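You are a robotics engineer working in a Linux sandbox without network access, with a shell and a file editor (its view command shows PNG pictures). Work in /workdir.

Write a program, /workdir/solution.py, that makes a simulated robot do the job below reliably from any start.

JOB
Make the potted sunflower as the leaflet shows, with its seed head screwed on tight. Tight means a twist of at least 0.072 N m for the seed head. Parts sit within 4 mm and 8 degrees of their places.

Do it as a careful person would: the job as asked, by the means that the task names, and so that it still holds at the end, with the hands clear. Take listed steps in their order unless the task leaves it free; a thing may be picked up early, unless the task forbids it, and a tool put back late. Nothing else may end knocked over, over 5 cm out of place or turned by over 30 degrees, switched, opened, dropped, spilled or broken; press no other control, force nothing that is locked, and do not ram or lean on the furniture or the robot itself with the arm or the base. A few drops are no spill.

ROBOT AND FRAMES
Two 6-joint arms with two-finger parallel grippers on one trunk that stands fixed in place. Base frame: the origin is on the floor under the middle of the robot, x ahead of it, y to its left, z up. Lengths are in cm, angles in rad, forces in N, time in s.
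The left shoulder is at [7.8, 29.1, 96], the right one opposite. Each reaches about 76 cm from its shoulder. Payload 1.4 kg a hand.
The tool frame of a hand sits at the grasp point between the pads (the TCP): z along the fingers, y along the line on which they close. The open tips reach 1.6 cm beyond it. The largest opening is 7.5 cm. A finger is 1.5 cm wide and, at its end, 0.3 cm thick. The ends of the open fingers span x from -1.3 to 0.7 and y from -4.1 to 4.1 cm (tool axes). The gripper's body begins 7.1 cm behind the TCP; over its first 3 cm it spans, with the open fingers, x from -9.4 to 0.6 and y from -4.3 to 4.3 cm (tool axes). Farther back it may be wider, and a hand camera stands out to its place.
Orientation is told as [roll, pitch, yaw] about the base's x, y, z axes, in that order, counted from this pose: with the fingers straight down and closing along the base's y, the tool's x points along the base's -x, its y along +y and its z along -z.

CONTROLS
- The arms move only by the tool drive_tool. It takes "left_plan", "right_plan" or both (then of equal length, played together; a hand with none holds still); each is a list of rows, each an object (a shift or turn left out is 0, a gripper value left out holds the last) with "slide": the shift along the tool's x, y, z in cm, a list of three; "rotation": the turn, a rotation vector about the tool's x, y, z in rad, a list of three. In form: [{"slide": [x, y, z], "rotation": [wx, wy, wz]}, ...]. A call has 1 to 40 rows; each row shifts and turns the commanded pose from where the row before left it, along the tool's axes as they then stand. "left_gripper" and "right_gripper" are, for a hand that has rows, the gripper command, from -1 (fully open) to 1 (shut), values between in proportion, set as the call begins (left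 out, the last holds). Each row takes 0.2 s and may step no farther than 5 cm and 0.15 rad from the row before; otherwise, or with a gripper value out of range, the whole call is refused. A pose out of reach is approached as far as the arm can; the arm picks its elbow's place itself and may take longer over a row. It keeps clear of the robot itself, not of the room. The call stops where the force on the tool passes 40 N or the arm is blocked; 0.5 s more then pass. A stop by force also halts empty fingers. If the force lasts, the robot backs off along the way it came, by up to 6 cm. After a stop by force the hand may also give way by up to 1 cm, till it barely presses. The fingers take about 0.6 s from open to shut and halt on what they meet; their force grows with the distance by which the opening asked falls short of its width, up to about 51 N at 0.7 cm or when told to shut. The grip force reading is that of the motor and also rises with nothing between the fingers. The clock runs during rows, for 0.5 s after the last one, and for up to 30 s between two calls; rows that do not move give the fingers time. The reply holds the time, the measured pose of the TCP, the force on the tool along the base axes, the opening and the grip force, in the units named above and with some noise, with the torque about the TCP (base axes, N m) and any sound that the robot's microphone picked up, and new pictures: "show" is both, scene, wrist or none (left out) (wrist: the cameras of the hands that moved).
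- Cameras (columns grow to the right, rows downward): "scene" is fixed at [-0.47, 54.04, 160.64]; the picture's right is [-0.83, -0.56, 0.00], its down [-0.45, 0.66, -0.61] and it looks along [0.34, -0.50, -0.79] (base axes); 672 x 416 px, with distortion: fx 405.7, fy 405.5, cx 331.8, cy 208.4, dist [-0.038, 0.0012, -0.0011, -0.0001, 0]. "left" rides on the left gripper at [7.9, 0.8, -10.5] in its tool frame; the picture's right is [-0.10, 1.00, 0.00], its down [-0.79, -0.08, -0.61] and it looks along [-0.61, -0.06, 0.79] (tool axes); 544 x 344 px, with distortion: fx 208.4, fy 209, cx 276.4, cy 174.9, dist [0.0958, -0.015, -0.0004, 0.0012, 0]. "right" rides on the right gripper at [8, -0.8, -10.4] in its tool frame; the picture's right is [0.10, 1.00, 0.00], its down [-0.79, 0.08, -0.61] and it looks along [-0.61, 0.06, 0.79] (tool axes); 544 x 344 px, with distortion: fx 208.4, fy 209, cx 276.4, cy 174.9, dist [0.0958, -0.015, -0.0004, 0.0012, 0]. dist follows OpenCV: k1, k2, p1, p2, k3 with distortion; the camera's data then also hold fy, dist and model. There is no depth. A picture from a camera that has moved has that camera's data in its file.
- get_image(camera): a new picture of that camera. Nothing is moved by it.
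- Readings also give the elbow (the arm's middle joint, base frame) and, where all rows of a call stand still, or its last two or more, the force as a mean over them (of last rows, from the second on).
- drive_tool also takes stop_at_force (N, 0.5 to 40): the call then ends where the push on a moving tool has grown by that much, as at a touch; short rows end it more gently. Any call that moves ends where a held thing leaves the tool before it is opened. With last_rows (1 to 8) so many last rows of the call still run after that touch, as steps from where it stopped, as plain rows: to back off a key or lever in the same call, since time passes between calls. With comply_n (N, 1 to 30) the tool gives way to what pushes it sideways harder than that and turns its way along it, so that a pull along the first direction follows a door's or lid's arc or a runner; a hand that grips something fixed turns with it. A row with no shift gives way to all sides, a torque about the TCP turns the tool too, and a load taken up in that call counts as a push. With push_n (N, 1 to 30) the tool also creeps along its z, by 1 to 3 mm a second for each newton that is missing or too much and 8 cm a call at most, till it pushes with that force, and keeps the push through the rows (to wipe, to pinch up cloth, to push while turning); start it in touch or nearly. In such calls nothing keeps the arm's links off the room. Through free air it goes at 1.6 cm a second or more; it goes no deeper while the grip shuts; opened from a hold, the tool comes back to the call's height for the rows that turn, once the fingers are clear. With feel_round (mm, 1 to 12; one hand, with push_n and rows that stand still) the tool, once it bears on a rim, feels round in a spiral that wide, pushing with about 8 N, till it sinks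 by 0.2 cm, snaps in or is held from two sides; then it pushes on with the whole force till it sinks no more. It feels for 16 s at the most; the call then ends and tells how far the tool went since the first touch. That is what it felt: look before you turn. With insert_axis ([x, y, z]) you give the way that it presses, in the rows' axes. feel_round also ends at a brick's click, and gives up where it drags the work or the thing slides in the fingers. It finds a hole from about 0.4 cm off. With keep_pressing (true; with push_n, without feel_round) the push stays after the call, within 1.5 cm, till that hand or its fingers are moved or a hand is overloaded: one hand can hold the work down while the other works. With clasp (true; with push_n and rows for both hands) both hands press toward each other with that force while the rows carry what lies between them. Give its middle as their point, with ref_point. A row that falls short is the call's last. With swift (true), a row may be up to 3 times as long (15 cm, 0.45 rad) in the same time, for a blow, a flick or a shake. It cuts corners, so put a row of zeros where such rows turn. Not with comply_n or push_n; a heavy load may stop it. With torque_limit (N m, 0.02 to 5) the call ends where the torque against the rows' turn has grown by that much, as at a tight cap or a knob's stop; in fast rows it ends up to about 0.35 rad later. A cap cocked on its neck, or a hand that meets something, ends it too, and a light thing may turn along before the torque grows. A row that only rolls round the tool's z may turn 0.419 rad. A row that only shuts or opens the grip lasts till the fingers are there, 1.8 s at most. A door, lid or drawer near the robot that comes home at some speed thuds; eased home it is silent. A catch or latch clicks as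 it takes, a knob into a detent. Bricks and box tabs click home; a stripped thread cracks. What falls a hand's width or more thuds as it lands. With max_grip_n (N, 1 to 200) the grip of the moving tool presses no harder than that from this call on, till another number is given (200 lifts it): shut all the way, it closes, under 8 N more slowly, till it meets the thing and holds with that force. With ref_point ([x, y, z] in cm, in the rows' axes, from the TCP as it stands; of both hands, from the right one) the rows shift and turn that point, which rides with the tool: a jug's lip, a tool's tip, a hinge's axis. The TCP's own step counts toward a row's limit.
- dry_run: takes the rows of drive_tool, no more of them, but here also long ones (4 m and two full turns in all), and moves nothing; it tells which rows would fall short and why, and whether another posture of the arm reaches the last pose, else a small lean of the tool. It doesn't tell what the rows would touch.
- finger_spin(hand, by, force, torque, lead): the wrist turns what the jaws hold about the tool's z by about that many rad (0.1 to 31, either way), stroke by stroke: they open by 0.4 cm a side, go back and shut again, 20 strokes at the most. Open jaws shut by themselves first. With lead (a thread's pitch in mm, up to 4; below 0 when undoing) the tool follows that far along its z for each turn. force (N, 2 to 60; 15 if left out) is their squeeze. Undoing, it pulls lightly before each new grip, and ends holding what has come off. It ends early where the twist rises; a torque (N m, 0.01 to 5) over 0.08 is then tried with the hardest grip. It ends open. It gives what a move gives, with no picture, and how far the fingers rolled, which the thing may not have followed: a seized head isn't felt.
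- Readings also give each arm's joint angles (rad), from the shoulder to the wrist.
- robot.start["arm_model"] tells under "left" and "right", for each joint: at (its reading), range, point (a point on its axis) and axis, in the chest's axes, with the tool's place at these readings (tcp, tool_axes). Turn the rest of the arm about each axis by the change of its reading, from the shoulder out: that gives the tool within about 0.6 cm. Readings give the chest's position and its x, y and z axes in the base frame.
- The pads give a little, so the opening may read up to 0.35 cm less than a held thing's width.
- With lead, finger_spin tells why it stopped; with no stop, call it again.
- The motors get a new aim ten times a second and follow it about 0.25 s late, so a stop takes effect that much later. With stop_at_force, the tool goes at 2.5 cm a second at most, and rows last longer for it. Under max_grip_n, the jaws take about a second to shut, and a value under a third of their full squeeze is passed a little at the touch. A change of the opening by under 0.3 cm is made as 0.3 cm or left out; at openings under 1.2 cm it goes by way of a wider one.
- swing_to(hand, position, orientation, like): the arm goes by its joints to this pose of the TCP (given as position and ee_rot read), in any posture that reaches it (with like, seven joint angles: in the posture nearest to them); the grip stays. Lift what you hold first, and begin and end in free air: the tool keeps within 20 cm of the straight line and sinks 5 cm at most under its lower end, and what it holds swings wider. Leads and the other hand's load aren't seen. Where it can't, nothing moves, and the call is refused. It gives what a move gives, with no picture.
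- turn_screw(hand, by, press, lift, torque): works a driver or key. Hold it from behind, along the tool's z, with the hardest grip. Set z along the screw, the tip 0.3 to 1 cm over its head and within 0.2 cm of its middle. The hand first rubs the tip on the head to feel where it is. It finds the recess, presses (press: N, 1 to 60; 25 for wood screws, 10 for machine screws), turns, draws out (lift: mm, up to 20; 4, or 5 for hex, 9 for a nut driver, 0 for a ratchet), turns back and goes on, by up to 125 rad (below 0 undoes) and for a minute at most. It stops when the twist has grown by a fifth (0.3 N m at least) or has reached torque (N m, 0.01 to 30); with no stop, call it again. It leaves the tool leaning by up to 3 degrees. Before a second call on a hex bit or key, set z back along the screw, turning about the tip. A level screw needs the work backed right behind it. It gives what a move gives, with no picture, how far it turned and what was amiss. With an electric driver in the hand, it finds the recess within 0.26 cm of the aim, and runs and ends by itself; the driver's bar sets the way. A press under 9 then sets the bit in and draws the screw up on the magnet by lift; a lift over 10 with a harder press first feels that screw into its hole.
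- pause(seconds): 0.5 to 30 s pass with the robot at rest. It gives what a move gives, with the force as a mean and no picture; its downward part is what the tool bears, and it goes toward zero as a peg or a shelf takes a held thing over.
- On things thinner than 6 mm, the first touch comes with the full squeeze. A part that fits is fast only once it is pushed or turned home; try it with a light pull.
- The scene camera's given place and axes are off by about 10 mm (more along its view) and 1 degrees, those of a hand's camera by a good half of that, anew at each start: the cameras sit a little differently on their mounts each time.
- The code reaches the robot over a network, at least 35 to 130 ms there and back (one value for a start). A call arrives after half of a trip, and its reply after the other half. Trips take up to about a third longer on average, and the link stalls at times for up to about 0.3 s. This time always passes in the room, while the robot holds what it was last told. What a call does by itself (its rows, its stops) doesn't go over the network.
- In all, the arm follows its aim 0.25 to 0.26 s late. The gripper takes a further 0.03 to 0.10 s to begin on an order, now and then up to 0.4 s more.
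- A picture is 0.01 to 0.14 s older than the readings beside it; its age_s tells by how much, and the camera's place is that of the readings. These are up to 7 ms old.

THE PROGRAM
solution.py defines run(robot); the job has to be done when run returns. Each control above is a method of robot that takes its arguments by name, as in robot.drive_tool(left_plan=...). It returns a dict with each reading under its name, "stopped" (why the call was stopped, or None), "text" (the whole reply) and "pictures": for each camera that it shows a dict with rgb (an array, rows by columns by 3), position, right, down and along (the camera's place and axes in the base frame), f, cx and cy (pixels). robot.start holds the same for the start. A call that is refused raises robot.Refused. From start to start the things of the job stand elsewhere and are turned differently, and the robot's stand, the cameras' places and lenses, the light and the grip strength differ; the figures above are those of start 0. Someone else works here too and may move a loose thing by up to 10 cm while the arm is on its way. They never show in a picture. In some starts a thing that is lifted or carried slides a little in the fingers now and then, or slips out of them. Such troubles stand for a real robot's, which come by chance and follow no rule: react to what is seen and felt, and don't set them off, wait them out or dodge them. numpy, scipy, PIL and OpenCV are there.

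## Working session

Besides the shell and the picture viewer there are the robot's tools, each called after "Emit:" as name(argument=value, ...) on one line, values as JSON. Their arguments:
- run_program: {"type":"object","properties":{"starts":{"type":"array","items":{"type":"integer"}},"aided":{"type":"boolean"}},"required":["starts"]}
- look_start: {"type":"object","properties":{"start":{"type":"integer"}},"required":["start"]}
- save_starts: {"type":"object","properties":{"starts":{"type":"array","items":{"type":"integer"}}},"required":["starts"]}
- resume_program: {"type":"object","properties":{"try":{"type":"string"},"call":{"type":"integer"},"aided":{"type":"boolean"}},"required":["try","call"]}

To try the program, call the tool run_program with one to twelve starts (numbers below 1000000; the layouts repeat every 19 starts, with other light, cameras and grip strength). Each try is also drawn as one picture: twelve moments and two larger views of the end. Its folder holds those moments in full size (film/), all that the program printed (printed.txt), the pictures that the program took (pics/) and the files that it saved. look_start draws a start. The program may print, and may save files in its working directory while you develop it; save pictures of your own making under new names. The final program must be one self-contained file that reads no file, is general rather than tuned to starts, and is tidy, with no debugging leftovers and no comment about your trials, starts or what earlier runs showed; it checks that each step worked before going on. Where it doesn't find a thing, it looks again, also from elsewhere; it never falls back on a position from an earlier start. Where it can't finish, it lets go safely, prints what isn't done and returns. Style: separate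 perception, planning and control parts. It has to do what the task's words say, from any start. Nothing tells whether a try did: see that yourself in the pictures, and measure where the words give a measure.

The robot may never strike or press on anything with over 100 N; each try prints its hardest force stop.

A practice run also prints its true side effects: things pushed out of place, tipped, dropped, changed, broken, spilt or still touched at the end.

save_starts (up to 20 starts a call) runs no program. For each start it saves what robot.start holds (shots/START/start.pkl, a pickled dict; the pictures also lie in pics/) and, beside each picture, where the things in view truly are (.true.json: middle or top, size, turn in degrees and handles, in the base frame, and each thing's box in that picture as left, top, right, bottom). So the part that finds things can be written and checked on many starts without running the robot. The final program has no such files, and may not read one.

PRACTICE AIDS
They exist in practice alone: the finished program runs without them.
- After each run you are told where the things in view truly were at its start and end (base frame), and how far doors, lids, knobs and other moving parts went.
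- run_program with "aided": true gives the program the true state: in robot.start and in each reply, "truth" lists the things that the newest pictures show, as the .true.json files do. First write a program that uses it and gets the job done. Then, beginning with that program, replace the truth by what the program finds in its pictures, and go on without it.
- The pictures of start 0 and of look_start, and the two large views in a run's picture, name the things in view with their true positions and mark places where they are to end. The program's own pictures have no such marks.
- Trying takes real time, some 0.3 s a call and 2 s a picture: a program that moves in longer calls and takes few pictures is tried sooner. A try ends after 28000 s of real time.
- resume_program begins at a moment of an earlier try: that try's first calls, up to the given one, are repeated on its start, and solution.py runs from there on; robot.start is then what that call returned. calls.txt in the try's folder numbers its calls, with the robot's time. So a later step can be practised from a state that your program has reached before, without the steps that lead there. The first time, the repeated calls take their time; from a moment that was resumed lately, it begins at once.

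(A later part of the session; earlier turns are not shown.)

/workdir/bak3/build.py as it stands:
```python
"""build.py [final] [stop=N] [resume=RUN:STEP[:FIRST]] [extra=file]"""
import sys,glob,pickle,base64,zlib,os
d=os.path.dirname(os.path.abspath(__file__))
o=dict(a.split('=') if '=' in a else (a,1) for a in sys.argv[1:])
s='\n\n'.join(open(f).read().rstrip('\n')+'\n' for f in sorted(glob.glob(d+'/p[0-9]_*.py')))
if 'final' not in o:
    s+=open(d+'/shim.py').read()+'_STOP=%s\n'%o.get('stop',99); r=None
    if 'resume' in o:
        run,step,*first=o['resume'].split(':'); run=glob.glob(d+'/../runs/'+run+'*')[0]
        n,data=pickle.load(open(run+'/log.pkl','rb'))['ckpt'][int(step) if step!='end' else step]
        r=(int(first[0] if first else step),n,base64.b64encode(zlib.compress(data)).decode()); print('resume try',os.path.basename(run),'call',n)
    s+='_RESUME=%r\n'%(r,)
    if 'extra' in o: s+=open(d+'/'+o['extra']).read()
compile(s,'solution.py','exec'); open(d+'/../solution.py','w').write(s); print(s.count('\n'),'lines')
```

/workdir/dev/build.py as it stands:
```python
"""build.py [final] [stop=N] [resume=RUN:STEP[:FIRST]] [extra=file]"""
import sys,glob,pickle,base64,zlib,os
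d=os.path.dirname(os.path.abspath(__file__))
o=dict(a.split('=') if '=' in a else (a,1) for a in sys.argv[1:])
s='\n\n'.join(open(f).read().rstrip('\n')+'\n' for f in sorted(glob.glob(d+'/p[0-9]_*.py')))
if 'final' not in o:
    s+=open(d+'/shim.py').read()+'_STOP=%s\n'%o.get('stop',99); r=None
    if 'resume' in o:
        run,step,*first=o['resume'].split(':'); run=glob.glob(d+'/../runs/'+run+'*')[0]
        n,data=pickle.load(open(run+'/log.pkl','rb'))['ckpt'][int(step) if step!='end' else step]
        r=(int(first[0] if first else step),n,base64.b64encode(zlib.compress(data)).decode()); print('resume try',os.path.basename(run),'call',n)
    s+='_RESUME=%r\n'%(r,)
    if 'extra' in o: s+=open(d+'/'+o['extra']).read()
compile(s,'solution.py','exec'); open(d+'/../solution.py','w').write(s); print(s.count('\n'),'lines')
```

```bash
cd /workdir/dev; cat p4_scene.py p3_vision.py
```

```text
TABLE = 75.0
BOARD_THICKNESS = 0.8
POT_HEIGHT, SOIL_HEIGHT = 8.8, 8.4
STEM_FLANGE, STEM_SHOULDER, STEM_LENGTH = 8.5, 14.5, 19.6
SURE, LIKELY = 0.55, 0.4  # shares of a thing's outline that must match: to find it, and to follow it


@dataclass(eq=False)
class Kind:
    """What a thing looks like, in its own frame: z up from the middle of its underside."""
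    name: str
    contours: list
    repeats: int          # how often its look repeats round z; 0 if it is round
    levels: tuple         # heights over the table at which its colour is looked for
    radius: float = 0.0   # of the hub
    height: float = 0.0   # of the hub
    grip: float = 0.0     # height at which the fingertips belong

    @property
    def pieces(self):
        return self.contours[0].pieces


def hub_part(name, colour, radius, height, bore, grip, count, strand, *stations):
    body = [lathed((radius, 0), (radius, height))] + petals(count, strand, *stations)
    contours = [Contour(body, colour), Contour([lathed((radius, height))], colour, "lighter", 8),
                Contour([lathed((bore, height))], colour, "darker", 4)]
    return Kind(name, contours, count, (1.4,), radius, height, grip)


BOARD = Kind("board", [Contour([box((-13.44, 13.44), (-9.44, 9.44), (0, BOARD_THICKNESS))], "wood", worth=20)],
             2, (BOARD_THICKNESS,))
POT = Kind("pot", [Contour([lathed((4.27, 0), (5.3, 6.7)), lathed((5.62, 6.7), (5.72, POT_HEIGHT))],
                           "terracotta")], 0, (3, 6))
STEM = Kind("stem", [Contour([lathed((0.785, 3), (0.785, STEM_FLANGE)),
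                              lathed((0.86, STEM_FLANGE - 0.15), (0.86, STEM_FLANGE)),
                              lathed((0.545, STEM_FLANGE), (0.545, STEM_SHOULDER))], "green"),
                     Contour([lathed((0.26, STEM_SHOULDER), (0.26, STEM_LENGTH))], "green", "any", 4),
                     Contour([box((-0.56, 0.56), (-0.56, 0.56), (0, 2.9))], "green", worth=8)],
            0, (5, 7, 9, 11, 13), 0.545, STEM_SHOULDER, 9.0)
POT_HOLE = Kind("hole", [Contour([box((-0.8, 0.8), (-0.8, 0.8), (SOIL_HEIGHT,))], "brown", "darker", 10),
                         POT.contours[0]], 4, ())
STEM_FOOT = Kind("foot", STEM.contours[2:], 4, ())
FALLEN = frame(turn([0, np.pi / 2, 0]), [-7.0, 0.0, 0.8])  # a stem that lies along x
FALLEN_STEM = Kind("fallen stem", [Contour([apply(FALLEN, piece) for piece in STEM.pieces], "green")], 1, (1.2,))
LEAVES = hub_part("leaf pair", "green", 1.08, 1.83, 0.62, 0.75, 2, 0.22, (1.3, 0.3, 0.3), (2.3, 1.25, 0.33),
                  (3.8, 1.45, 0.6), (5.6, 1.0, 1.22), (7.05, 0, 2.0))
CALYX = hub_part("calyx", "green", 1.21, 1.2, 0.34, 0.5, 6, 0.25, (1.3, 0.14, 0.25), (1.7, 0.31, 0.3),
                 (2.15, 0.34, 0.36), (2.6, 0.26, 0.47), (2.92, 0, 0.6))
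LARGE_RING = hub_part("large petal ring", "yellow", 1.32, 1.5, 0.34, 0.86, 12, 0.27, (1.5, 0.2, 0.25),
                      (2.8, 0.5, 0.3), (3.9, 0.6, 0.6), (5.0, 0.48, 0.97), (5.98, 0, 1.42))
SMALL_RING = hub_part("small petal ring", "orange", 1.31, 1.5, 0.33, 0.86, 10, 0.25, (1.5, 0.11, 0.25),
                      (2.2, 0.44, 0.4), (3.05, 0.54, 0.68), (3.84, 0.37, 1.08), (4.33, 0, 1.42))
SEED_HEAD = Kind("seed head", [Contour([lathed((1.87, 0), (2.02, 0.3), (2.02, 0.95), (1.75, 1.5),
                                               (1.0, 1.8), (0.3, 1.9))], "brown")], 0, (1.4,), 2.0, 1.2, 0.25)


def nudged(pose, x):
    """Poses shifted by x[:3] and turned by x[3:] about their own origins, along the base axes."""
    moved = pose.copy()
    moved[..., :3, :3] = turn(x[..., 3:]) @ pose[..., :3, :3]
    moved[..., :3, 3] += x[..., :3]
    return moved


def doubt(shift, lift, tilt, yaw):
    """The covariance of a pose from its standard errors."""
    return np.diag(np.square([shift, shift, lift, tilt, tilt, yaw]))


def lever(offset):
    """How a small shift and turn at one point show at another that is fixed to it at this offset."""
    return np.block([[np.eye(3), np.cross(np.eye(3), offset).T], [np.zeros((3, 3)), np.eye(3)]])


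def matched_share(outlines):
    points = np.concatenate(outlines)
    return points.sum() / max(len(points), 25)


@dataclass
class Sighting:
    """Where a thing was seen, how surely, and for each picture how well its outline's points matched."""
    pose: np.ndarray
    covariance: np.ndarray
    outlines: list = ()

    @property
    def support(self):
        return matched_share(self.outlines)

    @property
    def point(self):
        return self.pose[:3, 3]

    @property
    def tilt(self):
        return angle_between(self.pose[:3, 2], UP)


def measure_together(things, cameras, reaches, riders=()):
    """Fits the poses of things and cameras to pictures.

    things is {kind: rough Sighting} and cameras {view: covariance of its pose}.  riders are pairs
    of a thing and the thing or view that carries it, carriers first; its covariance is then about its carrier.
    Gives the new Sightings and {view: its camera's pose}.
    """
    keys, count = [*things, *cameras], len(things)
    starts = [thing.pose for thing in things.values()] + [view.camera for view in cameras]
    links = np.eye(6 * len(keys)).reshape(len(keys), 6, -1)
    for rider, carrier in [map(keys.index, pair) for pair in riders]:
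        links[rider] += lever((starts[rider] - starts[carrier])[:3, 3]) @ links[carrier]
    links = np.vstack(links)
    prior = links @ block_diag(*[thing.covariance for thing in things.values()], *cameras.values()) @ links.T

    def poses_for(x):
        return nudged(np.array(starts), x.reshape(-1, 6))

    def placements(x):
        poses = poses_for(x)
        return (inverse(poses[count:])[:, None] @ poses[:count]).reshape(-1, 4, 4)

    x, covariance, matched = fit_contours([(view, kind.contours) for view in cameras for kind in things],
                                          placements, prior, reaches)
    poses, found = poses_for(x), {}
    for k, kind in enumerate(things):
        part = slice(6 * k, 6 * k + 6)
        found[kind] = Sighting(poses[k], covariance[part, part], matched[k::count])
    return found, dict(zip(cameras, poses[count:]))


def measure(kind, views, guess, covariance, reaches=(8, 5, 3, 2)):
    """Fits one thing's pose to pictures, of which the first is taken as it reads."""
    cameras = {view: doubt(0.15, 0.1, 0.003, 0.003) * (1e-4 if view is views[0] else 1) for view in views}
    return measure_together({kind: Sighting(guess, covariance)}, cameras, reaches)[0][kind]


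def candidates(kind, views, count, cell=0.3):
    """The likeliest upright poses of a thing, from a map of its colour over the table."""
    xs, ys = np.arange(10, 78, cell), np.arange(-62, 62, cell)
    evidence = 0
    for height in kind.levels:
        points = np.stack(np.meshgrid(xs, ys, TABLE + height), -1)[:, :, 0]
        votes, weights = 0, 1e-6
        for view in views:
            local = apply(inverse(view.camera), points)
            pixels = view.pixels(local)
            weight = (view.sample(view.hidden, pixels, 255) < 128) * (local[..., 2] > 3) / length(local) ** 3
            votes = votes + weight * view.sample(view.share(kind.contours[0].colour), pixels)
            weights = weights + weight
        evidence = evidence + np.float32(votes / weights) / len(kind.levels)
    half = int((max(length(piece[:, :2]).max() for piece in kind.pieces) + 2) / cell)
    yaws = np.arange(0, 2 * np.pi / kind.repeats, 0.11) if kind.repeats else [0.0]
    scores = []
    for yaw in yaws:
        inside = np.zeros((2 * half + 1,) * 2, np.uint8)
        for piece in kind.pieces:
            corners = np.int32(np.round(apply(upright(0.0, yaw), piece)[:, :2] / cell + half))
            cv2.fillConvexPoly(inside, cv2.convexHull(corners), 1)
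        gap = cv2.distanceTransform(1 - inside, cv2.DIST_L2, 3) * cell
        border = (gap > 0.3) & (gap < 2)
        scores.append(cv2.filter2D(evidence, -1, np.float32(inside / inside.sum() - border / border.sum())))
    best, score = np.argmax(scores, 0), np.max(scores, 0)
    poses = []
    while len(poses) < count and score.max() > 0.12:
        row, column = np.unravel_index(np.argmax(score), score.shape)
        poses.append(upright([xs[column], ys[row], TABLE], yaws[best[row, column]]))
        cv2.circle(score, (int(column), int(row)), half + 3, 0.0, -1)
    return poses


def search(kind, views, possible):
    """Looks for a loose thing wherever possible(point) holds; gives its best Sighting, or None."""
    standing, lying = doubt(1, 0.15, 0.01, 0.01), doubt(1, 0.5, 0.2, 0.1)
    on_board = upright(BOARD_THICKNESS * UP)
    postures = {POT: [(POT, np.eye(4), standing)],
                STEM: [(STEM, on_board, standing), (FALLEN_STEM, shifted(FALLEN, 0.4 * UP), lying)]}
    found = []
    for look, posture, covariance in postures.get(kind, [(kind, on_board, lying)]):
        for pose in [pose for pose in candidates(look, views, 7) if possible(pose[:3, 3])][:4]:
            near = sorted(views, key=lambda view: -view.prominence(pose[:3, 3] + UP * np.mean(look.levels)))[:4]
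            found.append(measure(kind, near, pose @ posture, covariance, (12, 8, 5, 3, 2)))
    found = [sighting for sighting in found if sighting.support > SURE]
    return max(found, key=lambda sighting: sighting.support, default=None)


def calibrate_fingers(arm, views):
    """Finds where the camera really sits from the outline of the fingers in its pictures."""
    given = inverse(arm.given_mount)
    shifts = np.stack(np.meshgrid(*[np.arange(-2.4, 2.5, 0.2)] * 3), -1).reshape(-1, 3)
    score = 0
    for view in views:
        view.hidden[:] = 0
        view.hide(given, [PALM])
        points, _, normals, _ = view.outline(given, fingers(view.opening))
        pixels, margin = view.pixels(apply(given, points[::3]) + shifts[:, None]), 3 * normals[::3]
        dark = view.share("dark")
        score = score + np.mean(view.sample(dark, pixels - margin) * (1 - view.sample(dark, pixels + margin)), 1)
    guess = shifted(given, shifts[np.argmax(score)])
    for view in views:
        view.hidden[:] = 0
        view.hide(guess, [PALM])
    sightings = [(view, [Contour(fingers(view.opening), "dark")]) for view in views]
    x, _, _ = fit_contours(sightings, lambda x: np.array([nudged(guess, x)] * len(views)),
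                           doubt(0.5, 0.5, 0.008, 0.008), (5, 3, 2, 2))
    arm.grip = nudged(guess, x)
    set_errors(arm, ARM_ERRORS[0])
    for view in views:
        view.hidden[:] = 0
        view.hide(arm.grip, fingers(view.opening) + [PALM])


# what an arm's joint offsets, camera mount and stand are off by: the usual values and their spread
ARM_ERRORS = np.array([[0, 0.008, 0.006, 0, 0, 0, 0.15, 0, -0.35, 0, -0.007, 0, 0.1, 0, -0.2, 0, -0.022],
                       [0.006, 0.009, 0.006, 0.045, 0.03, 0.05, 0.12, 0.05, 0.12, 0.003, 0.006, 0.003,
                        0.2, 0.1, 0.06, 0.0015, 0.006]])


def set_errors(arm, errors):
    """The readings hide part of the wrist's offset by a shift of the whole arm."""
    shift = errors[12:15] + [22 * errors[3], 8 * errors[4] - 3 * errors[5], 0]
    arm.errors, arm.offsets, arm.mount = errors, errors[:6], nudged(inverse(arm.grip), errors[6:12])
    arm.stand = shifted(turned_about(np.eye(4), arm.base, turn([*errors[15:], 0])), shift)


def calibrate_arms(arms, views):
    """Finds the arms' errors that make all pictures agree on the two boards and the pot.

    Gives the boards' poses, or None if they and the pot were not clearly seen.
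    """
    poses = candidates(BOARD, views, 2) + candidates(POT, views, 1)
    if len(poses) < 3:
        return None
    kinds, (usual, spread) = (BOARD, BOARD, POT), ARM_ERRORS
    joints = [np.array([view.q for view in views if view.arm is arm]) for arm in arms]
    views = [view for arm in arms for view in views if view.arm is arm]

    def unpack(x):
        for arm, part in zip(arms, x[9:].reshape(2, -1)):
            set_errors(arm, usual + part)
        return np.array([nudged(pose, np.r_[dx, dy, 0, 0, 0, yaw])
                         for pose, (dx, dy, yaw) in zip(poses, x[:9].reshape(3, 3))])

    def placements(x):
        things = unpack(x)
        cameras = np.vstack([arm.camera_at(q) for arm, q in zip(arms, joints)])
        return (inverse(cameras)[:, None] @ things).reshape(-1, 4, 4)

    start = np.r_[np.zeros(9), np.concatenate([arm.errors - usual for arm in arms])]
    x, _, matched = fit_contours([(view, kind.contours) for view in views for kind in kinds], placements,
                                 np.diag(np.square([4, 4, 0.15] * 3 + [*spread] * 2)),
                                 (30, 22, 15, 10, 6, 4, 3, 2), start)
    things = unpack(x)
    return things[:2] if min(np.concatenate(matched[k::3]).mean() for k in range(3)) > 0.45 else None
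# ============================================================================= perception

# hue (degrees), saturation and brightness ranges after white balance
COLOURS = {
    "terracotta": ((4, 23), (0.27, 0.8), (0.14, 2)),
    "brown": ((0, 27), (0.2, 0.5), (0.04, 0.58)),
    "orange": ((18, 31.5), (0.63, 2), (0.15, 2)),
    "wood": ((28.5, 41), (0.3, 0.6), (0.2, 2)),
    "yellow": ((36, 52), (0.6, 2), (0.15, 2)),
    "green": ((105, 170), (0.3, 2), (0.08, 2)),
    "dark": ((-90, 400), (-1, 0.22), (-1, 0.52)),
}


def camera_frame(picture):
    axes = np.transpose([picture["right"], picture["down"], picture["along"]])
    return frame(turn(turn_vector(axes)), picture["position"])


class View:
    """A hand camera's picture with its lens and the joint readings it was taken at."""

    def __init__(self, picture, arm):
        self.arm, self.q, self.opening = arm, arm.q.copy(), arm.opening
        self.focal = np.array([picture["f"], picture.get("fy", picture["f"])])
        self.centre = np.array([picture["cx"], picture["cy"]])
        self.distortion = np.array(picture.get("dist", np.zeros(5)), float)
        rgb = np.asarray(picture["rgb"], np.float32) / 255
        top = rgb.max(-1)
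        grey = rgb[(top - rgb.min(-1) < 0.2 * top) & (top > 0.1) & (top < 0.95)].mean(0)
        self.rgb = cv2.GaussianBlur(rgb * (grey[1] / grey), (0, 0), 0.6)
        self.hidden = np.zeros(top.shape, np.uint8)
        self.shares = {}

    @property
    def camera(self):
        return self.arm.camera_at(self.q)

    def share(self, colour):
        """How well each pixel has this colour, from 0 to 1."""
        if colour not in self.shares:
            hsv = cv2.cvtColor(cv2.GaussianBlur(self.rgb, (0, 0), 0.6), cv2.COLOR_RGB2HSV)
            hsv[..., 0] = (hsv[..., 0] + 30) % 360 - 30
            low, high = np.float32(COLOURS[colour]).T
            inside = np.minimum(hsv - low, high - hsv) / np.float32([3, 0.08, 0.06])
            self.shares[colour] = np.clip(inside.min(-1) + 0.5, 0, 1)
        return self.shares[colour]

    def pixels(self, points):
        """Where points in the camera's frame show."""
        flat = points[..., :2] / np.maximum(points[..., 2:], 0.2)
        k1, k2, p1, p2, k3 = self.distortion
        x, y = np.moveaxis(np.clip(flat, -2, 2), -1, 0)
        rr = np.minimum(x * x + y * y, 3.0)
        skew = np.stack([2 * p1 * x * y + p2 * (rr + 2 * x * x), p1 * (rr + 2 * y * y) + 2 * p2 * x * y], -1)
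        return (flat * (1 + rr * (k1 + rr * (k2 + rr * k3)))[..., None] + skew) * self.focal + self.centre

    def pixels_of(self, points):
        """Where points in the base frame show."""
        return self.pixels(apply(inverse(self.camera), points))

    def prominence(self, point):
        """How large a thing at this point would show; 0 where it is hidden or out of the picture."""
        local = apply(inverse(self.camera), point + 2 * np.vstack([np.eye(3), -np.eye(3)]))
        shows = (self.sample(self.hidden, self.pixels(local), 255) < 128) & (local[:, 2] > 1)
        return np.mean(shows / length(local))

    @staticmethod
    def sample(image, pixels, outside=0.0):
        spots = np.float32(pixels).reshape(len(pixels), -1, 2)
        values = cv2.remap(image, spots, None, cv2.INTER_LINEAR, borderValue=(outside,) * 3)
        return values.reshape(pixels.shape[:-1] + image.shape[2:])

    def rims(self, placement, pieces, spacing=2.5):
        """For each convex piece: points round its outline, their pixels and outward normals."""
        rims = []
        for piece in pieces:
            local = apply(placement, piece)
            if local[:, 2].min() < 0.5:
                continue
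            flat = local[:, :2] / local[:, 2:] * self.focal
            order = cv2.convexHull(np.float32(flat), returnPoints=False)[:, 0]
            order = np.r_[order, order[0]]
            sides = np.diff(flat[order], axis=0)
            along = np.r_[0, np.cumsum(length(sides))]
            at = np.linspace(0, along[-1], int(np.clip(along[-1] / spacing, 8, 250)) + 1)
            at = (at[1:] + at[:-1]) / 2
            points = np.transpose([np.interp(at, along, axis) for axis in piece[order].T])
            normals = unit(sides[np.searchsorted(along, at) - 1]) @ [[0, -1], [1, 0]]
            rims.append((points, self.pixels(apply(placement, points)), normals))
        return rims

    def cover(self, placement, rims):
        """For each pixel, one over the distance of the nearest piece that covers it; else 0."""
        image = np.zeros(self.hidden.shape, np.float32)
        nearness = [1 / length(apply(placement, points.mean(0))) for points, _, _ in rims]
        for k in np.argsort(nearness):
            cv2.fillPoly(image, [np.int32(np.clip(rims[k][1], -9999, 9999) * 8)], nearness[k], shift=3)
        return image

    def hide(self, placement, pieces):
        cover = cv2.dilate(self.cover(placement, self.rims(placement, pieces)), np.ones((5, 5), np.uint8))
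        self.hidden = self.hidden | np.uint8(255 * (cover > 0))

    def outline(self, placement, pieces):
        """Points, pixels and normals along the pieces' joint outline, and what the pieces cover."""
        rims = self.rims(placement, pieces)
        cover = self.cover(placement, rims)
        if not rims:
            return np.zeros((0, 3)), np.zeros((0, 2)), np.zeros((0, 2)), cover
        points, pixels, normals = map(np.vstack, zip(*rims))
        covered = self.sample(np.sign(cover), pixels + 2.5 * normals, 1.0)
        free = (covered < 0.25) & (self.sample(self.hidden, pixels, 255) < 64)
        return points[free], pixels[free], normals[free], cover

    def edges(self, pixels, normals, reach, colour, kind):
        """How far along each normal the best edge of this kind lies, and how clear it is."""
        steps = np.arange(-reach - 2.5, reach + 2.6, 0.5)
        spots = pixels[:, None] + steps[:, None] * normals[:, None]
        rgb, share = self.sample(self.rgb, spots), self.sample(self.share(colour), spots)
        blocked = self.sample(self.hidden, spots, 255) > 128
        change, within, beyond = rgb[:, 3:-7] - rgb[:, 7:-3], share[:, :-10], share[:, 10:]
        strength, match = {
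            "outline": (length(change), within * (1 - beyond)),
            "lighter": (np.maximum(change.sum(-1), 0) / 1.7, within),
            "darker": (np.maximum(-change.sum(-1), 0) / 1.7, np.maximum(within, beyond)),
            "any": (length(change), 1 - within),
        }[kind]
        steps, match = steps[5:-5], match * ~(blocked[:, :-10] | blocked[:, 10:])
        before, middle, after = strength[:, :-2], strength[:, 1:-1], strength[:, 2:]
        score = np.minimum(middle, 0.15) * match[:, 1:-1] * ((middle >= before) & (middle > after))
        best = np.arange(len(pixels)), np.argmax(score / (1 + (steps[1:-1] / reach) ** 2), axis=1)
        bend = np.maximum(2 * middle[best] - before[best] - after[best], 1e-6)
        offsets = steps[1:-1][best[1]] + np.clip(0.25 * (after[best] - before[best]) / bend, -0.3, 0.3)
        return offsets, np.clip(score[best] / 0.04 - 0.3, 0, 1)


@dataclass
class Contour:
    """An edge to look for: the joint outline of convex pieces."""
    pieces: list
    colour: str
    kind: str = "outline"
    worth: float = 12.0  # as how many independent half-pixel readings it counts


def match_edges(sightings, placed, reach):
    """For each contour of each thing: the points that nothing hides, and the edges found near them."""
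    outlines = [[view.outline(placement, contour.pieces) for contour in contours]
                for (view, contours), placement in zip(sightings, placed)]
    for index, ((view, contours), placement) in enumerate(zip(sightings, placed)):
        others = [outlines[k][0][3] for k, (same, _) in enumerate(sightings) if same is view and k != index]
        screen = cv2.dilate(np.max(others, 0), np.ones((3, 3), np.uint8)) if others else 0 * outlines[index][0][3]
        for contour, (points, pixels, normals, _) in zip(contours, outlines[index]):
            if len(points):
                local = apply(placement, points)
                free = view.sample(screen, pixels) * (length(local) + 0.3) < 1
                offsets, clear = view.edges(pixels, normals, reach, contour.colour, contour.kind)
                slopes = np.sum((view.pixels(local[:, None] + 1e-4 * np.eye(3)) - pixels[:, None])
                                * normals[:, None], -1) / 1e-4
                yield index, contour, points[free], slopes[free], offsets[free], clear[free]


def fit_contours(sightings, placements, covariance, reaches, start=0.0):
    """Finds the x that lays contours on the pictures' edges, with a prior about zero.

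    sightings are (view, contours) pairs, whose first contour is the thing's solid body, and
    placements(x) gives each thing's pose in its camera.  Gives x, its covariance and, for each
    sighting, how well each visible point of the body's outline lies on an edge.
    """
    x, prior = start + np.zeros(len(covariance)), np.linalg.inv(covariance)
    for reach in reaches:
        placed = placements(x)
        changes = np.array([placements(x + 1e-5 * step) - placed for step in np.eye(len(x))]) / 1e-5
        rows = [np.zeros((0, len(x) + 4))]
        for index, contour, points, slopes, offsets, clear in match_edges(sightings, placed, reach):
            moves = changes[:, index, :3] @ np.c_[points, np.ones(len(points))].T
            weight = 4 * clear * contour.worth / max(len(clear), 2 * contour.worth)
            owner = np.full(len(clear), index if contour is sightings[index][1][0] else -1)
            rows.append(np.c_[offsets, weight, clear, owner, np.sum(moves * slopes.T, 1).T])
        rows = np.vstack(rows)
        (offsets, weight, clear, owner), slopes, step = rows[:, :4].T, rows[:, 4:], np.zeros(len(x))
        for _ in range(2):
            weighted = slopes.T * weight / (1 + ((slopes @ step - offsets) / max(0.7, reach / 3)) ** 2)
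            covariance = np.linalg.inv(weighted @ slopes + prior)
            step = covariance @ (weighted @ offsets - prior @ x)
        x = x + step
    matched = clear * (np.abs(slopes @ step - offsets) < 1.3)
    return x, covariance, [matched[owner == index] for index in range(len(sightings))]
```

```bash
cd /workdir/dev; cat p5_control.py shim.py lib.py
```

```text
# ================================================================================ control

FULL_OPENING = 7.5
DEAD_BAND = np.array([0.008, 0.018, 0.015, 0.012, 0.01, 0.01])    # friction lag of each joint
PLAY = np.array([0.0025, 0.0, 0.0, 0.0, 0.001, 0.001])             # half the slack of each gear
SAG = np.array([0.0, 0.005, 0.0, 0.018, 0.018, 0.0]) / 30          # bend for each cm of lever
JOINT_MARGIN = np.array([0.05, 0.05, 0.25, 0.045, 0.05, 0.05])
SHOULDER, WRIST = 1, [3, 4]


class Slipped(Trouble):
    """What a hand held has left its fingers."""


class Arm:
    """One arm: its readings, its calibration and the aim that its motors were last given."""

    def __init__(self, start, name):
        self.name = name
        self.side = 1 if name == "left" else -1
        self.chain = Chain(start, name)
        self.base = self.chain.points[0]
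        self.way = np.zeros(6)           # the way each joint was last driven
        self.read(start)
        self.aim = self.q.copy()
        self.bias = np.zeros(6)          # aim minus angle, friction aside
        self.stand = np.eye(4)           # where the arm truly stands, from where it should
        self.offsets = np.zeros(6)       # true joint angles minus their readings
        self.given_mount = inverse(self.chain.forward(self.q)) @ camera_frame(start["pictures"][name])
        self.mount = self.given_mount    # the camera, from the end of the chain
        self.grip = inverse(self.mount)  # the point between the pads, from the camera
        self.drift = np.eye(4)           # what the other arm's pictures add to this one's place
        self.errors = None               # the calibration that these stem from
        self.held_width = None

    def read(self, reply):
        """Takes in a reply; the finely read tool pose sharpens the rounded joint angles."""
        q = np.array(reply[self.name + "_joint angles"])[Chain.JOINTS]
        axes = Rotation.from_euler("xyz", reply[self.name + "_ee_rot"]).as_matrix() @ FINGERS_DOWN
        miss, jacobian = self.chain.linearised(q, frame(axes, reply[self.name + "_position"]))
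        weight = np.array([100, 100, 100, 2000, 2000, 2000.0])
        system = np.vstack([jacobian * weight[:, None], 1000 * np.eye(6)])
        self.q = q + np.linalg.lstsq(system, np.r_[miss * weight, np.zeros(6)], rcond=None)[0] - self.way * PLAY
        self.opening = reply[self.name + "_grip_width"]
        self.force = np.array(reply.get(self.name + "_mean force", reply[self.name + "_ft_force"]))
        self.moment = np.array(reply[self.name + "_moment"])

    def unread_turn(self, q):
        """How far the joints stand beyond their readings: offsets, and the bend under the hand's weight."""
        tool, points, axes = self.chain.links(q)
        levers = (tool @ [-4, 0, -9, 1])[..., None, :3] - points
        return self.offsets + SAG * np.sum(np.cross(UP, levers) * axes, -1)

    def camera_at(self, q):
        return self.drift @ self.stand @ self.chain.forward(q + self.unread_turn(q)) @ self.mount

    def pivots_at(self, q):
        return apply(self.stand, self.chain.links(q + self.offsets)[1])

    def levers(self, point):
        """How fast each joint moves a point that the hand carries."""
        return np.cross(self.chain.links(self.q + self.offsets)[2], point - self.pivots_at(self.q))

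    def pose_at(self, q):
        return self.camera_at(q) @ self.grip

    @property
    def pose(self):
        return self.pose_at(self.q)

    def heading_to(self, point):
        return heading_of(np.asarray(point) - self.base)

    def solve(self, poses, seed=None):
        """Joint readings that put the fingers at these poses, and which poses are in reach."""
        goal = inverse(self.drift @ self.stand) @ poses @ inverse(self.mount @ self.grip)
        seed = self.q if seed is None else seed
        shift = self.unread_turn(seed)
        q, arrived = self.chain.solve(goal, seed + shift, self.chain.low + JOINT_MARGIN + shift,
                                      self.chain.high - JOINT_MARGIN + shift)
        return q - self.unread_turn(q - shift), arrived

    def joints_for(self, poses):
        q, arrived = self.solve(poses)
        if not np.all(arrived):
            raise Trouble(f"a pose is out of the {self.name} arm's reach")
        return q

    def aims_for(self, path):
        """Motor aims that lead each joint by its friction lag along a path of joint angles."""
        aims, at, aim = [], self.q.copy(), self.aim.copy()
        for q in path:
            moves = np.abs(q - at) > np.where(np.sign(q - at) == self.way, 0.001, 0.003)
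            reverses = moves & (np.sign(q - at) != self.way)
            self.way = np.where(moves, np.sign(q - at), self.way)
            if not aims and reverses.any():
                aims.append(np.where(reverses, at + 0.7 * self.way * DEAD_BAND + self.bias, aim))
            aim = np.where(moves, q + self.way * DEAD_BAND + self.bias, aim)
            at = np.where(moves, q, at)
            aims.append(aim)
        return aims

    def rows_for(self, aims):
        """drive_tool rows that take the motors' aim through these joint angles."""
        poses = self.chain.forward(np.array([self.aim, *aims]))
        self.aim = np.array(aims[-1])
        return [{"slide": step[:3, 3].tolist(), "rotation": turn_vector(step[:3, :3]).tolist()}
                for step in inverse(poses[:-1]) @ poses[1:]]

    def within_row_limits(self, aims):
        """The same aims, with more put between those that lie too far apart for one row."""
        corners = np.array([self.aim, *aims])
        poses = self.chain.forward(corners)
        steps = inverse(poses[:-1]) @ poses[1:]
        size = np.maximum(length(steps[:, :3, 3]) / 4.6, length(turn_vector(steps[:, :3, :3])) / 0.14)
        return [a + (b - a) * k / (count + 1) for a, b, count in zip(corners, corners[1:], size.astype(int))
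                for k in range(1, count + 2)]

    def learn_lag(self):
        """After a move through free air, what a joint falls short by is added to its next aim."""
        seen = self.aim - self.q - self.way * DEAD_BAND
        if np.abs(seen).max() > 0.055:
            self.aim = self.q + self.way * DEAD_BAND + self.bias
        else:
            gain = np.where(np.abs(seen - self.bias) > 0.012, 0.9, 0.4) * np.abs(self.way)
            self.bias = np.clip(self.bias + gain * (seen - self.bias), -0.03, 0.03)

    @property
    def at_ease(self):
        """The aim at which friction holds every joint where it is."""
        return self.q + self.bias


class Body:
    """Sends the calls to the robot and keeps both arms up to date."""

    def __init__(self, robot):
        self.robot = robot
        self.left, self.right = Arm(robot.start, "left"), Arm(robot.start, "right")
        self.arms = (self.left, self.right)

    def other(self, arm):
        return self.right if arm is self.left else self.left

    def play(self, aims, rest=1, **options):
        """Plays lists of motor aims together, one row an aim; tells whether all rows were run."""
        aims = {arm: arm.within_row_limits(some) for arm, some in aims.items()}
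        count = max(map(len, aims.values())) + rest
        aims = {arm: some + [some[-1]] * (count - len(some)) for arm, some in aims.items()}
        for first in range(0, count, 40):
            plans = {arm.name + "_plan": arm.rows_for(some[first:first + 40]) for arm, some in aims.items()}
            reply = self.robot.drive_tool(**plans, **options)
            for arm in self.arms:
                arm.read(reply)
            for arm in aims if reply["stopped"] else ():
                arm.aim = arm.q.copy()
            for arm in self.arms:
                if arm.held_width is not None and (arm.opening < arm.held_width - 0.4
                                                   or "left the tool" in reply["text"]):
                    arm.held_width = None
                    raise Slipped(f"a part slipped out of the {arm.name} hand")
            if reply["stopped"] or "out of reach" in reply["text"]:
                return False
        return True

    def drive(self, paths, free=True, **options):
        """Follows paths of joint angles; a move through free air also teaches the joints' lag."""
        done = self.play({arm: arm.aims_for(path) for arm, path in paths.items()}, **options)
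        if done and free:
            for arm in paths:
                arm.learn_lag()
        return done

    def travel(self, routes, speed=3.0):
        """Moves by the joints through waypoints of joint angles, easing in and out."""
        paths = {}
        for arm, route in routes.items():
            corners = np.array([arm.q, *route])
            dense = np.vstack([np.linspace(a, b, 20, endpoint=False) for a, b in zip(corners, corners[1:])]
                              + [corners[-1]])
            steps = inverse(arm.chain.forward(dense[:-1])) @ arm.chain.forward(dense[1:])
            cost = np.maximum(length(steps[:, :3, 3]), 30 * length(turn_vector(steps[:, :3, :3])))
            along = np.r_[0, np.cumsum(cost + 1e-9)]
            count = int(np.ceil(1.5 * along[-1] / speed)) + 1
            share = np.arange(1, count + 1) / count
            share -= 0.6 * np.sin(2 * np.pi * share) / (2 * np.pi)
            paths[arm] = np.transpose([np.interp(share * along[-1], along, joint) for joint in dense.T])
        return self.drive(paths)

    def slide(self, arm, goal, speed=1.0, **options):
        """Moves the fingers in a straight line to goal."""
        return self.drive({arm: arm.joints_for(between(arm.pose, goal, speed))}, **options)

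    def trim(self, arm, point, shift, within, tries=8):
        """Moves a point that the hand carries by a small level shift.

        Only the two wrist joints move.  They stick and slip, so each try backs them off, the way
        that lifts the point, and lets them run up to the mark again.
        """
        carried, goal = apply(inverse(arm.pose), point), point + shift
        lead, way, still = np.zeros(6), np.zeros(6), arm.at_ease
        way[WRIST] = -np.sign(arm.levers(point)[WRIST, 2] + 1e-9)
        for attempt in range(tries):
            point = apply(arm.pose, carried)
            if length((goal - point)[:2]) < within * (1 + 0.12 * attempt):
                break
            levers, turns = arm.levers(point), np.zeros(6)
            turns[WRIST] = np.linalg.solve(levers[WRIST, :2].T, (goal - point)[:2])
            moves, mark = np.abs(turns) * length(levers) > 0.5 * within, arm.q + turns
            still[WRIST] = arm.at_ease[WRIST]
            self.play({arm: [np.where(moves, mark - way * (0.012 + DEAD_BAND) + arm.bias, still),
                             np.where(moves, mark + way * DEAD_BAND + arm.bias + lead, still)]})
            lead += 0.6 * moves * (mark - arm.q)
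            arm.way = np.where(moves, way, arm.way)

    @staticmethod
    def dip_drift(arm, point):
        """How far a carried point drifts sideways for each cm that the shoulder lowers it."""
        lever = arm.levers(point)[SHOULDER]
        return -lever / lever[2] * [1, 1, 0]

    def dip(self, arm, point, depth):
        """Lowers a carried point by the shoulder alone, on an arc that the other joints' friction keeps exact."""
        shoulder = np.eye(6)[SHOULDER]
        turns = np.linspace(0, -depth / arm.levers(point)[SHOULDER, 2], int(abs(depth) / 0.35) + 2)
        way, mark = np.sign(turns[-1]), arm.q[SHOULDER] + turns[-1]
        arm.way[SHOULDER] = way
        turns[1:] += way * DEAD_BAND[SHOULDER]
        self.play({arm: list(arm.at_ease + np.outer(turns, shoulder))})
        short = way * (mark - arm.q[SHOULDER])
        if short > 0.004:
            self.play({arm: [arm.aim + way * min(short, 0.014) * shoulder]})

    def ease(self, arm):
        """Takes back whatever the arm presses with."""
        self.play({arm: [arm.at_ease]})

    def feel_twist(self, arm, readings):
        """The mean torque about the vertical with which the work pushes back, in N m."""
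        twists = [arm.moment[2]]
        while len(twists) < readings:
            self.play({arm: [arm.aim]}, rest=0)
            twists.append(arm.moment[2])
        return np.mean(twists)

    def set_opening(self, openings, squeeze=200):
        commands = {arm.name + "_gripper": float(np.clip(1 - 2 * opening / FULL_OPENING, -1, 1))
                    for arm, opening in openings.items()}
        for arm in openings:
            arm.held_width = None
        self.play({arm: [arm.aim] for arm in openings}, rest=3, max_grip_n=squeeze, **commands)

    def look(self, arm):
        """A new picture, in which both hands are marked as hiding what lies behind them."""
        view = View(self.robot.get_image(camera=arm.name)["pictures"][arm.name], arm)
        view.hide(arm.grip, fingers(arm.opening) + [PALM])
        other = self.other(arm)
        view.hide(inverse(view.camera) @ other.pose, fingers(other.opening) + HAND_BODY)
        return view


# ---------------------------------------------------------------- development shim (not in the final file)
import pickle as _pk, traceback as _tb, base64 as _b64, zlib as _zl, time as _time
np.set_printoptions(precision=2, suppress=True, linewidth=170)
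import builtins as _bi
_TXT = []
def print(*a, **k):
    line = " ".join(map(str, a)); _TXT.append(line)
    if line.startswith(("Try", "  !", "  ~", "END", "Not", "  File", "Trace")): _bi.print(line[:400])
_LOG = {"views": [], "fits": [], "calls": [], "ckpt": {}}
_NAMES = {'plaster-filled flower pot': POT, 'sunflower stem': STEM, 'leaf pair': LEAVES, 'calyx': CALYX,
          'large petal ring': LARGE_RING, 'small petal ring': SMALL_RING, 'seed head': SEED_HEAD}
_KINDS = {k: v for k, v in globals().items() if isinstance(v, Kind)}
_KNAME = {v: k for k, v in _KINDS.items()}
class _Proxy:
    def __init__(s, robot, n=0): s._r = robot; s.start = robot.start; s.Refused = robot.Refused; s.n = n; s.truth = {}; s.last = robot.start
    def __getattr__(s, name):
        f = getattr(s._r, name)
        def g(*a, **k):
            r = f(*a, **k); s.n += 1; s.last = r
            tr = r.get("truth")
            if tr:
                for t in (tr["things"] if isinstance(tr, dict) else tr): s.truth[t["name"]] = dict(t, call=s.n)
            _LOG["calls"].append(dict(n=s.n, name=name, args={x: y for x, y in k.items() if "plan" not in x}, rows=max([len(y) for x, y in k.items() if "plan" in x] + [0]),
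                aims={a.name: a.aim.copy() for a in _JOB[0].body.arms},
                reply={x: y for x, y in r.items() if x not in ("pictures", "arm_model")}))
            if r.get("stopped") or "out of reach" in r["text"]: print("  !", s.n, r.get("stopped"), [l[:150] for l in r["text"].split("\n") if "reach" in l])
            for l in r["text"].split("\n"):
                if "sound" in l.lower() or "heard" in l.lower(): print("  ~", s.n, l[:150])
            return r
        return g
_JOB = [None]
def _cal(a): return dict(offsets=a.offsets.copy(), mount=a.mount.copy(), grip=a.grip.copy(), q=a.q.copy(), opening=a.opening, way=a.way.copy(), drift=a.drift.copy(), stand=a.stand.copy())
_look = Body.look
def _look2(self, arm):
    v = _look(self, arm); v.n = self.robot.n
    p = self.robot.last["pictures"][arm.name]
    _LOG["views"].append(dict(n=v.n, arm=arm.name, pic={k: x for k, x in p.items() if k != "rgb"}, arms={a.name: _cal(a) for a in self.arms},
                              truth={k: dict(t) for k, t in self.robot.truth.items()},
                              held={a.name: (_KNAME[h[0]], h[1]) for a, h in _JOB[0].scene.held.items()}))
    return v
Body.look = _look2
_mt = measure_together
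def measure_together(things, cameras, reaches, riders=()):
    r = _mt(things, cameras, reaches, riders)
    d = lambda T: {_KNAME.get(x, x.name): (y.pose.copy(), y.covariance.copy(), y.support if len(y.outlines) else 0) for x, y in T.items()}
    nm = lambda x: _KNAME[x] if isinstance(x, Kind) else x.n
    _LOG["fits"].append(dict(things=d(things), views=[v.n for v in cameras], slack=list(cameras.values()), reaches=reaches, riders=[(nm(a), nm(b)) for a, b in riders],
                             found=d(r[0]), cameras=[v.camera for v in cameras], cams=list(r[1].values()), per={_KNAME[x]: [(round(float(o.sum())), len(o)) for o in y.outlines] for x, y in r[0].items()}, at=_JOB[0].body.robot.n))
    return r
class _P(_pk.Pickler):
    def persistent_id(s, o):
        if isinstance(o, Kind): return _KNAME[o]
        if isinstance(o, _Proxy): return "robot"
        if isinstance(o, type) and o.__name__ in globals() and globals()[o.__name__] is o and o.__module__ == Kind.__module__: return "cls:" + o.__name__
def _dump(job):
    import io; f = io.BytesIO(); _P(f, 2).dump(job); return f.getvalue()
def _load(data, robot):
    import io
    class U(_pk.Unpickler):
        def persistent_load(s, i): return robot if i == "robot" else globals()[i[4:] if i.startswith("cls:") else i]
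    return U(io.BytesIO(data)).load()
def run(robot):
    if _RESUME:
        first, n, data = _RESUME; robot = _Proxy(robot, n); job = _load(_zl.decompress(_b64.b64decode(data)), robot)
    else:
        first = 0; robot = _Proxy(robot); job = Job(robot)
        _LOG["start"] = {k: ({c: {x: y for x, y in p.items() if x != "rgb"} for c, p in v.items()} if k == "pictures" else v) for k, v in robot.start.items()}
    _JOB[0] = job
    try:
        for i, step in enumerate(job.steps()):
            if i < first: continue
            _LOG["ckpt"][i] = (robot.n, _dump(job))
            if i >= _STOP: break
            t = _time.process_time(); step()
            print("step", i, "done: call", robot.n, "clock", [c["reply"]["clock"] for c in _LOG["calls"] if "clock" in c["reply"]][-1:], "cpu %.0f" % (_time.process_time() - t))
        _extra(job)
    except Exception:
        _TXT.append(_tb.format_exc()); print("END", _tb.format_exc().splitlines()[-1], [l.strip()[-30:] for l in _tb.format_exc().splitlines() if "File" in l][-3:])
    _LOG["ckpt"]["end"] = (robot.n, _dump(job))
    open("out.txt", "w").write("\n".join(_TXT) + "\n"); print("END", [l for l in _TXT if l.startswith("step")][-1:], [l for l in _TXT if l.startswith("tight")])
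    _pk.dump(_LOG, open("log.pkl", "wb"))
def _extra(job): pass
import os,pickle,glob,json,time
from scipy.optimize import least_squares
_d=os.path.dirname(os.path.abspath(__file__))
for _f in sorted(glob.glob(_d+'/p[0-9]_*.py')):
    if 'tmp' not in _f: exec(compile(open(_f).read(),_f,'exec'))
np.set_printoptions(precision=3,suppress=True,linewidth=170)
def load(path):
    S,L=pickle.load(open(path,'rb')); A={n:Arm(S,n) for n in ('left','right')}; V=[]
    for l in L:
        a=A[l['arm']]; a.q=l['q']; a.opening=l['opening']; v=View(l['pic'],a); v.log=l; V.append(v)
    return S,A,V
def show(view,items=(),scale=2,crop=None,gamma=0.75):
    "items: (pixels,colour)"
    im=(255*np.clip(view.rgb[...,::-1],0,1)**gamma).astype(np.uint8)
    x0,y0,x1,y1=crop or (0,0,im.shape[1],im.shape[0]); x0=max(int(x0),0); y0=max(int(y0),0)
    im=im[y0:int(y1),x0:int(x1)]
    if im.size==0: return np.zeros((10,10,3),np.uint8)
    im=cv2.resize(im,None,fx=scale,fy=scale,interpolation=cv2.INTER_CUBIC)
    for px,c in items:
        for p in px:
            if np.all(np.abs(p)<5000): cv2.circle(im,tuple(np.int32(((p-[x0,y0]+0.5)*scale-0.5)*8)),8,c,-1,cv2.LINE_AA,3)
    return im[::-1,::-1].copy()
def hcat(ims):
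    H=max(i.shape[0] for i in ims); return np.hstack([cv2.copyMakeBorder(i,0,H-i.shape[0],0,3,0) for i in ims])
def vcat(ims):
    W=max(i.shape[1] for i in ims); return np.vstack([cv2.copyMakeBorder(i,0,3,0,W-i.shape[1],0) for i in ims])
def grid(ims,n,out='../v/a.png'): cv2.imwrite(out,vcat([hcat(ims[i:i+n]) for i in range(0,len(ims),n)]))
def nudged_own(P,x): return P@frame(turn(x[3:6]),x[:3])
def hulldist(view,placement,pieces,px):
    "signed pixel distance of points to the union"
    best=np.full(len(px),1e9)
    for piece in pieces:
        p=view.pixels(apply(placement,piece)); loc=apply(placement,piece); fl=loc[:,:2]/loc[:,2:]
        o=cv2.convexHull(np.float32(fl*200),returnPoints=False)[:,0]; h=fl[o]*200; s=np.roll(h,-1,0)-h; n=unit(s)@[[0,-1],[1,0]]
        best=np.minimum(best,(px@n.T-np.sum(h*n,1)).max(1))
    return best
def undist(view,px):
    K=np.array([[view.focal[0],0,view.centre[0]],[0,view.focal[1],view.centre[1]],[0,0,1]])
    return cv2.undistortPoints(px[:,None].astype(float),K,view.distortion)[:,0]*200
NAMES={'plaster-filled flower pot':POT,'sunflower stem':STEM,'leaf pair':LEAVES,'calyx':CALYX,'large petal ring':LARGE_RING,'small petal ring':SMALL_RING,'seed head':SEED_HEAD}
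def truth(n):
    T={}
    for f in glob.glob(f'{_d}/../shots/{n%19}/pics/*.true.json'):
        for t in json.load(open(f))['things']: T[t['name']]=t
    return T
class FakeRobot:
    def __init__(s,n): s.start=pickle.load(open(f'{_d}/../shots/{n}/start.pkl','rb'))
def world(n):
    b=Body(FakeRobot(n)); sc=Scene(); T=truth(n)
    for name,k in NAMES.items():
        t=T[name]; sc.seen[k]=Sighting(upright([*t['centre'][:2],max(t['foot_top_z'][0],t['centre'][2]-t['size'][2]/2)],np.radians(t['yaw'])),np.eye(6))
    sc.boards=[upright([*T[k]['centre'][:2],75],np.radians(T[k]['yaw'])) for k in ('petal board','stem board')]
    sc.keep_off_leaflet()
    for a in b.arms: a.opening=0
    pl=Planner(b,sc)
    for a in b.arms: a.q=pl.home[a]
    return b,sc,pl
def hpr(P):
    z=P[:3,2]; h=heading_of(z); p=np.arccos(-z[2]); R=hand_frame(0.,h,p)[:3,:3].T@P[:3,:3]; return np.round([h,p,np.arctan2(R[1,0],R[0,0])],2)
def runlog(tag):
    run=glob.glob(f'{_d}/../runs/{tag}*')[0]; L=pickle.load(open(run+'/log.pkl','rb')); L['dir']=run; return L
_S0=None
def arms_of(cal,start):
    A={}
    for n,c in cal.items():
        a=Arm(start,n); a.__dict__.update({k:np.copy(x) if isinstance(x,np.ndarray) else x for k,x in c.items()}); A[n]=a
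    return A
def startof(L):
    if 'start' in L: return L['start']
    n=L['dir'].split('start')[-1]
    for r in sorted(glob.glob(f'{_d}/../runs/*_start{n}/log.pkl'))[::-1]:
        M=pickle.load(open(r,'rb'))
        if isinstance(M,dict) and 'start' in M: L['start']=M['start']; return M['start']
def getview(L,n,cal=None):
    e=[v for v in L['views'] if v['n']==n][0]; A=arms_of(e['arms'],startof(L))
    if cal:
        for k,a in A.items(): a.offsets,a.mount,a.grip,a.stand=cal[k]['offsets'],cal[k]['mount'],cal[k]['grip'],cal[k].get('stand',np.eye(4))
    a=A[e['arm']]; o=A['left' if e['arm']=='right' else 'right']
    F=sorted([f for f in glob.glob(L['dir']+'/pics/*.png') if 'scene' not in f],key=lambda f:int(os.path.basename(f).split('_')[0]))
    f=F[len(F)-len(L['views'])+[v['n'] for v in L['views']].index(n)]; assert e['arm'] in f
    v=View(dict(e['pic'],rgb=cv2.imread(f)[...,::-1]),a); v.n=n; v.log=e; v.other=o
    v.hide(a.grip,fingers(a.opening)+[PALM]); v.hide(inverse(v.camera)@o.pose,fingers(o.opening)+HAND_BODY); return v
KINDS={k:v for k,v in list(globals().items()) if isinstance(v,Kind)}
def fitpics(L,ats,scale=4,w=70,h=50,up=0.5,draw=True,which=-1):
    ims=[]
    for f in [f for f in L['fits'] if f['at'] in ats]:
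        for n,cam in zip(f['views'],f['cams']):
            v=getview(L,n); it=[]
            for (k,(P,C,s)),col in zip(f['found'].items(),((255,255,0),(255,0,255),(0,0,255),(0,255,255),(255,0,0),(255,255,255),(0,255,0))):
                for c in KINDS[k].contours: it.append((v.outline(inverse(cam)@P,c.pieces)[1],col))
            c=v.pixels(apply(inverse(cam)@list(f['found'].values())[which][0],up*UP)); ims.append(show(v,it if draw else [],scale,(c[0]-w,c[1]-h,c[0]+w,c[1]+h)))
    return ims
def fitlist(L,a=0,b=1e9,last=2):
    for f in L['fits']:
        if a<=f['at']<=b:
            F=list(f['found'].items()); F=[x for i,x in enumerate(F) if x[0]=='STEM' or i>=len(F)-last+1]
            print(f['at'],*['%s %s %s %.2f'%(k[:5],P[:3,3].round(2),P[:2,2].round(3),s) for k,(P,C,s) in F],*[(c-d)[:3,3].round(2) for c,d in zip(f['cams'],f['cameras'])])
def calls(L,a,b,arm):
    for c in L['calls']:
        r=c['reply']
        if a<=c['n']<=b and c['name']!='get_image': print(c['n'],c['rows'],r['clock'],r[arm+'_position'],r[arm+'_grip_width'],'F',r[arm+'_ft_force'],'M',r[arm+'_moment'])
def loadjob(L,step):
    import io
    class U(pickle.Unpickler):
        def persistent_load(s,i): return None if i=='robot' else globals()[i[4:] if i.startswith('cls:') else i]
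    return U(io.BytesIO(L['ckpt'][step][1])).load()
```

```bash
cd /workdir/dev; python3 build.py; ls ../runs | tail -3
```

```text
1995 lines
024_start3
024_start5
024_start6
```

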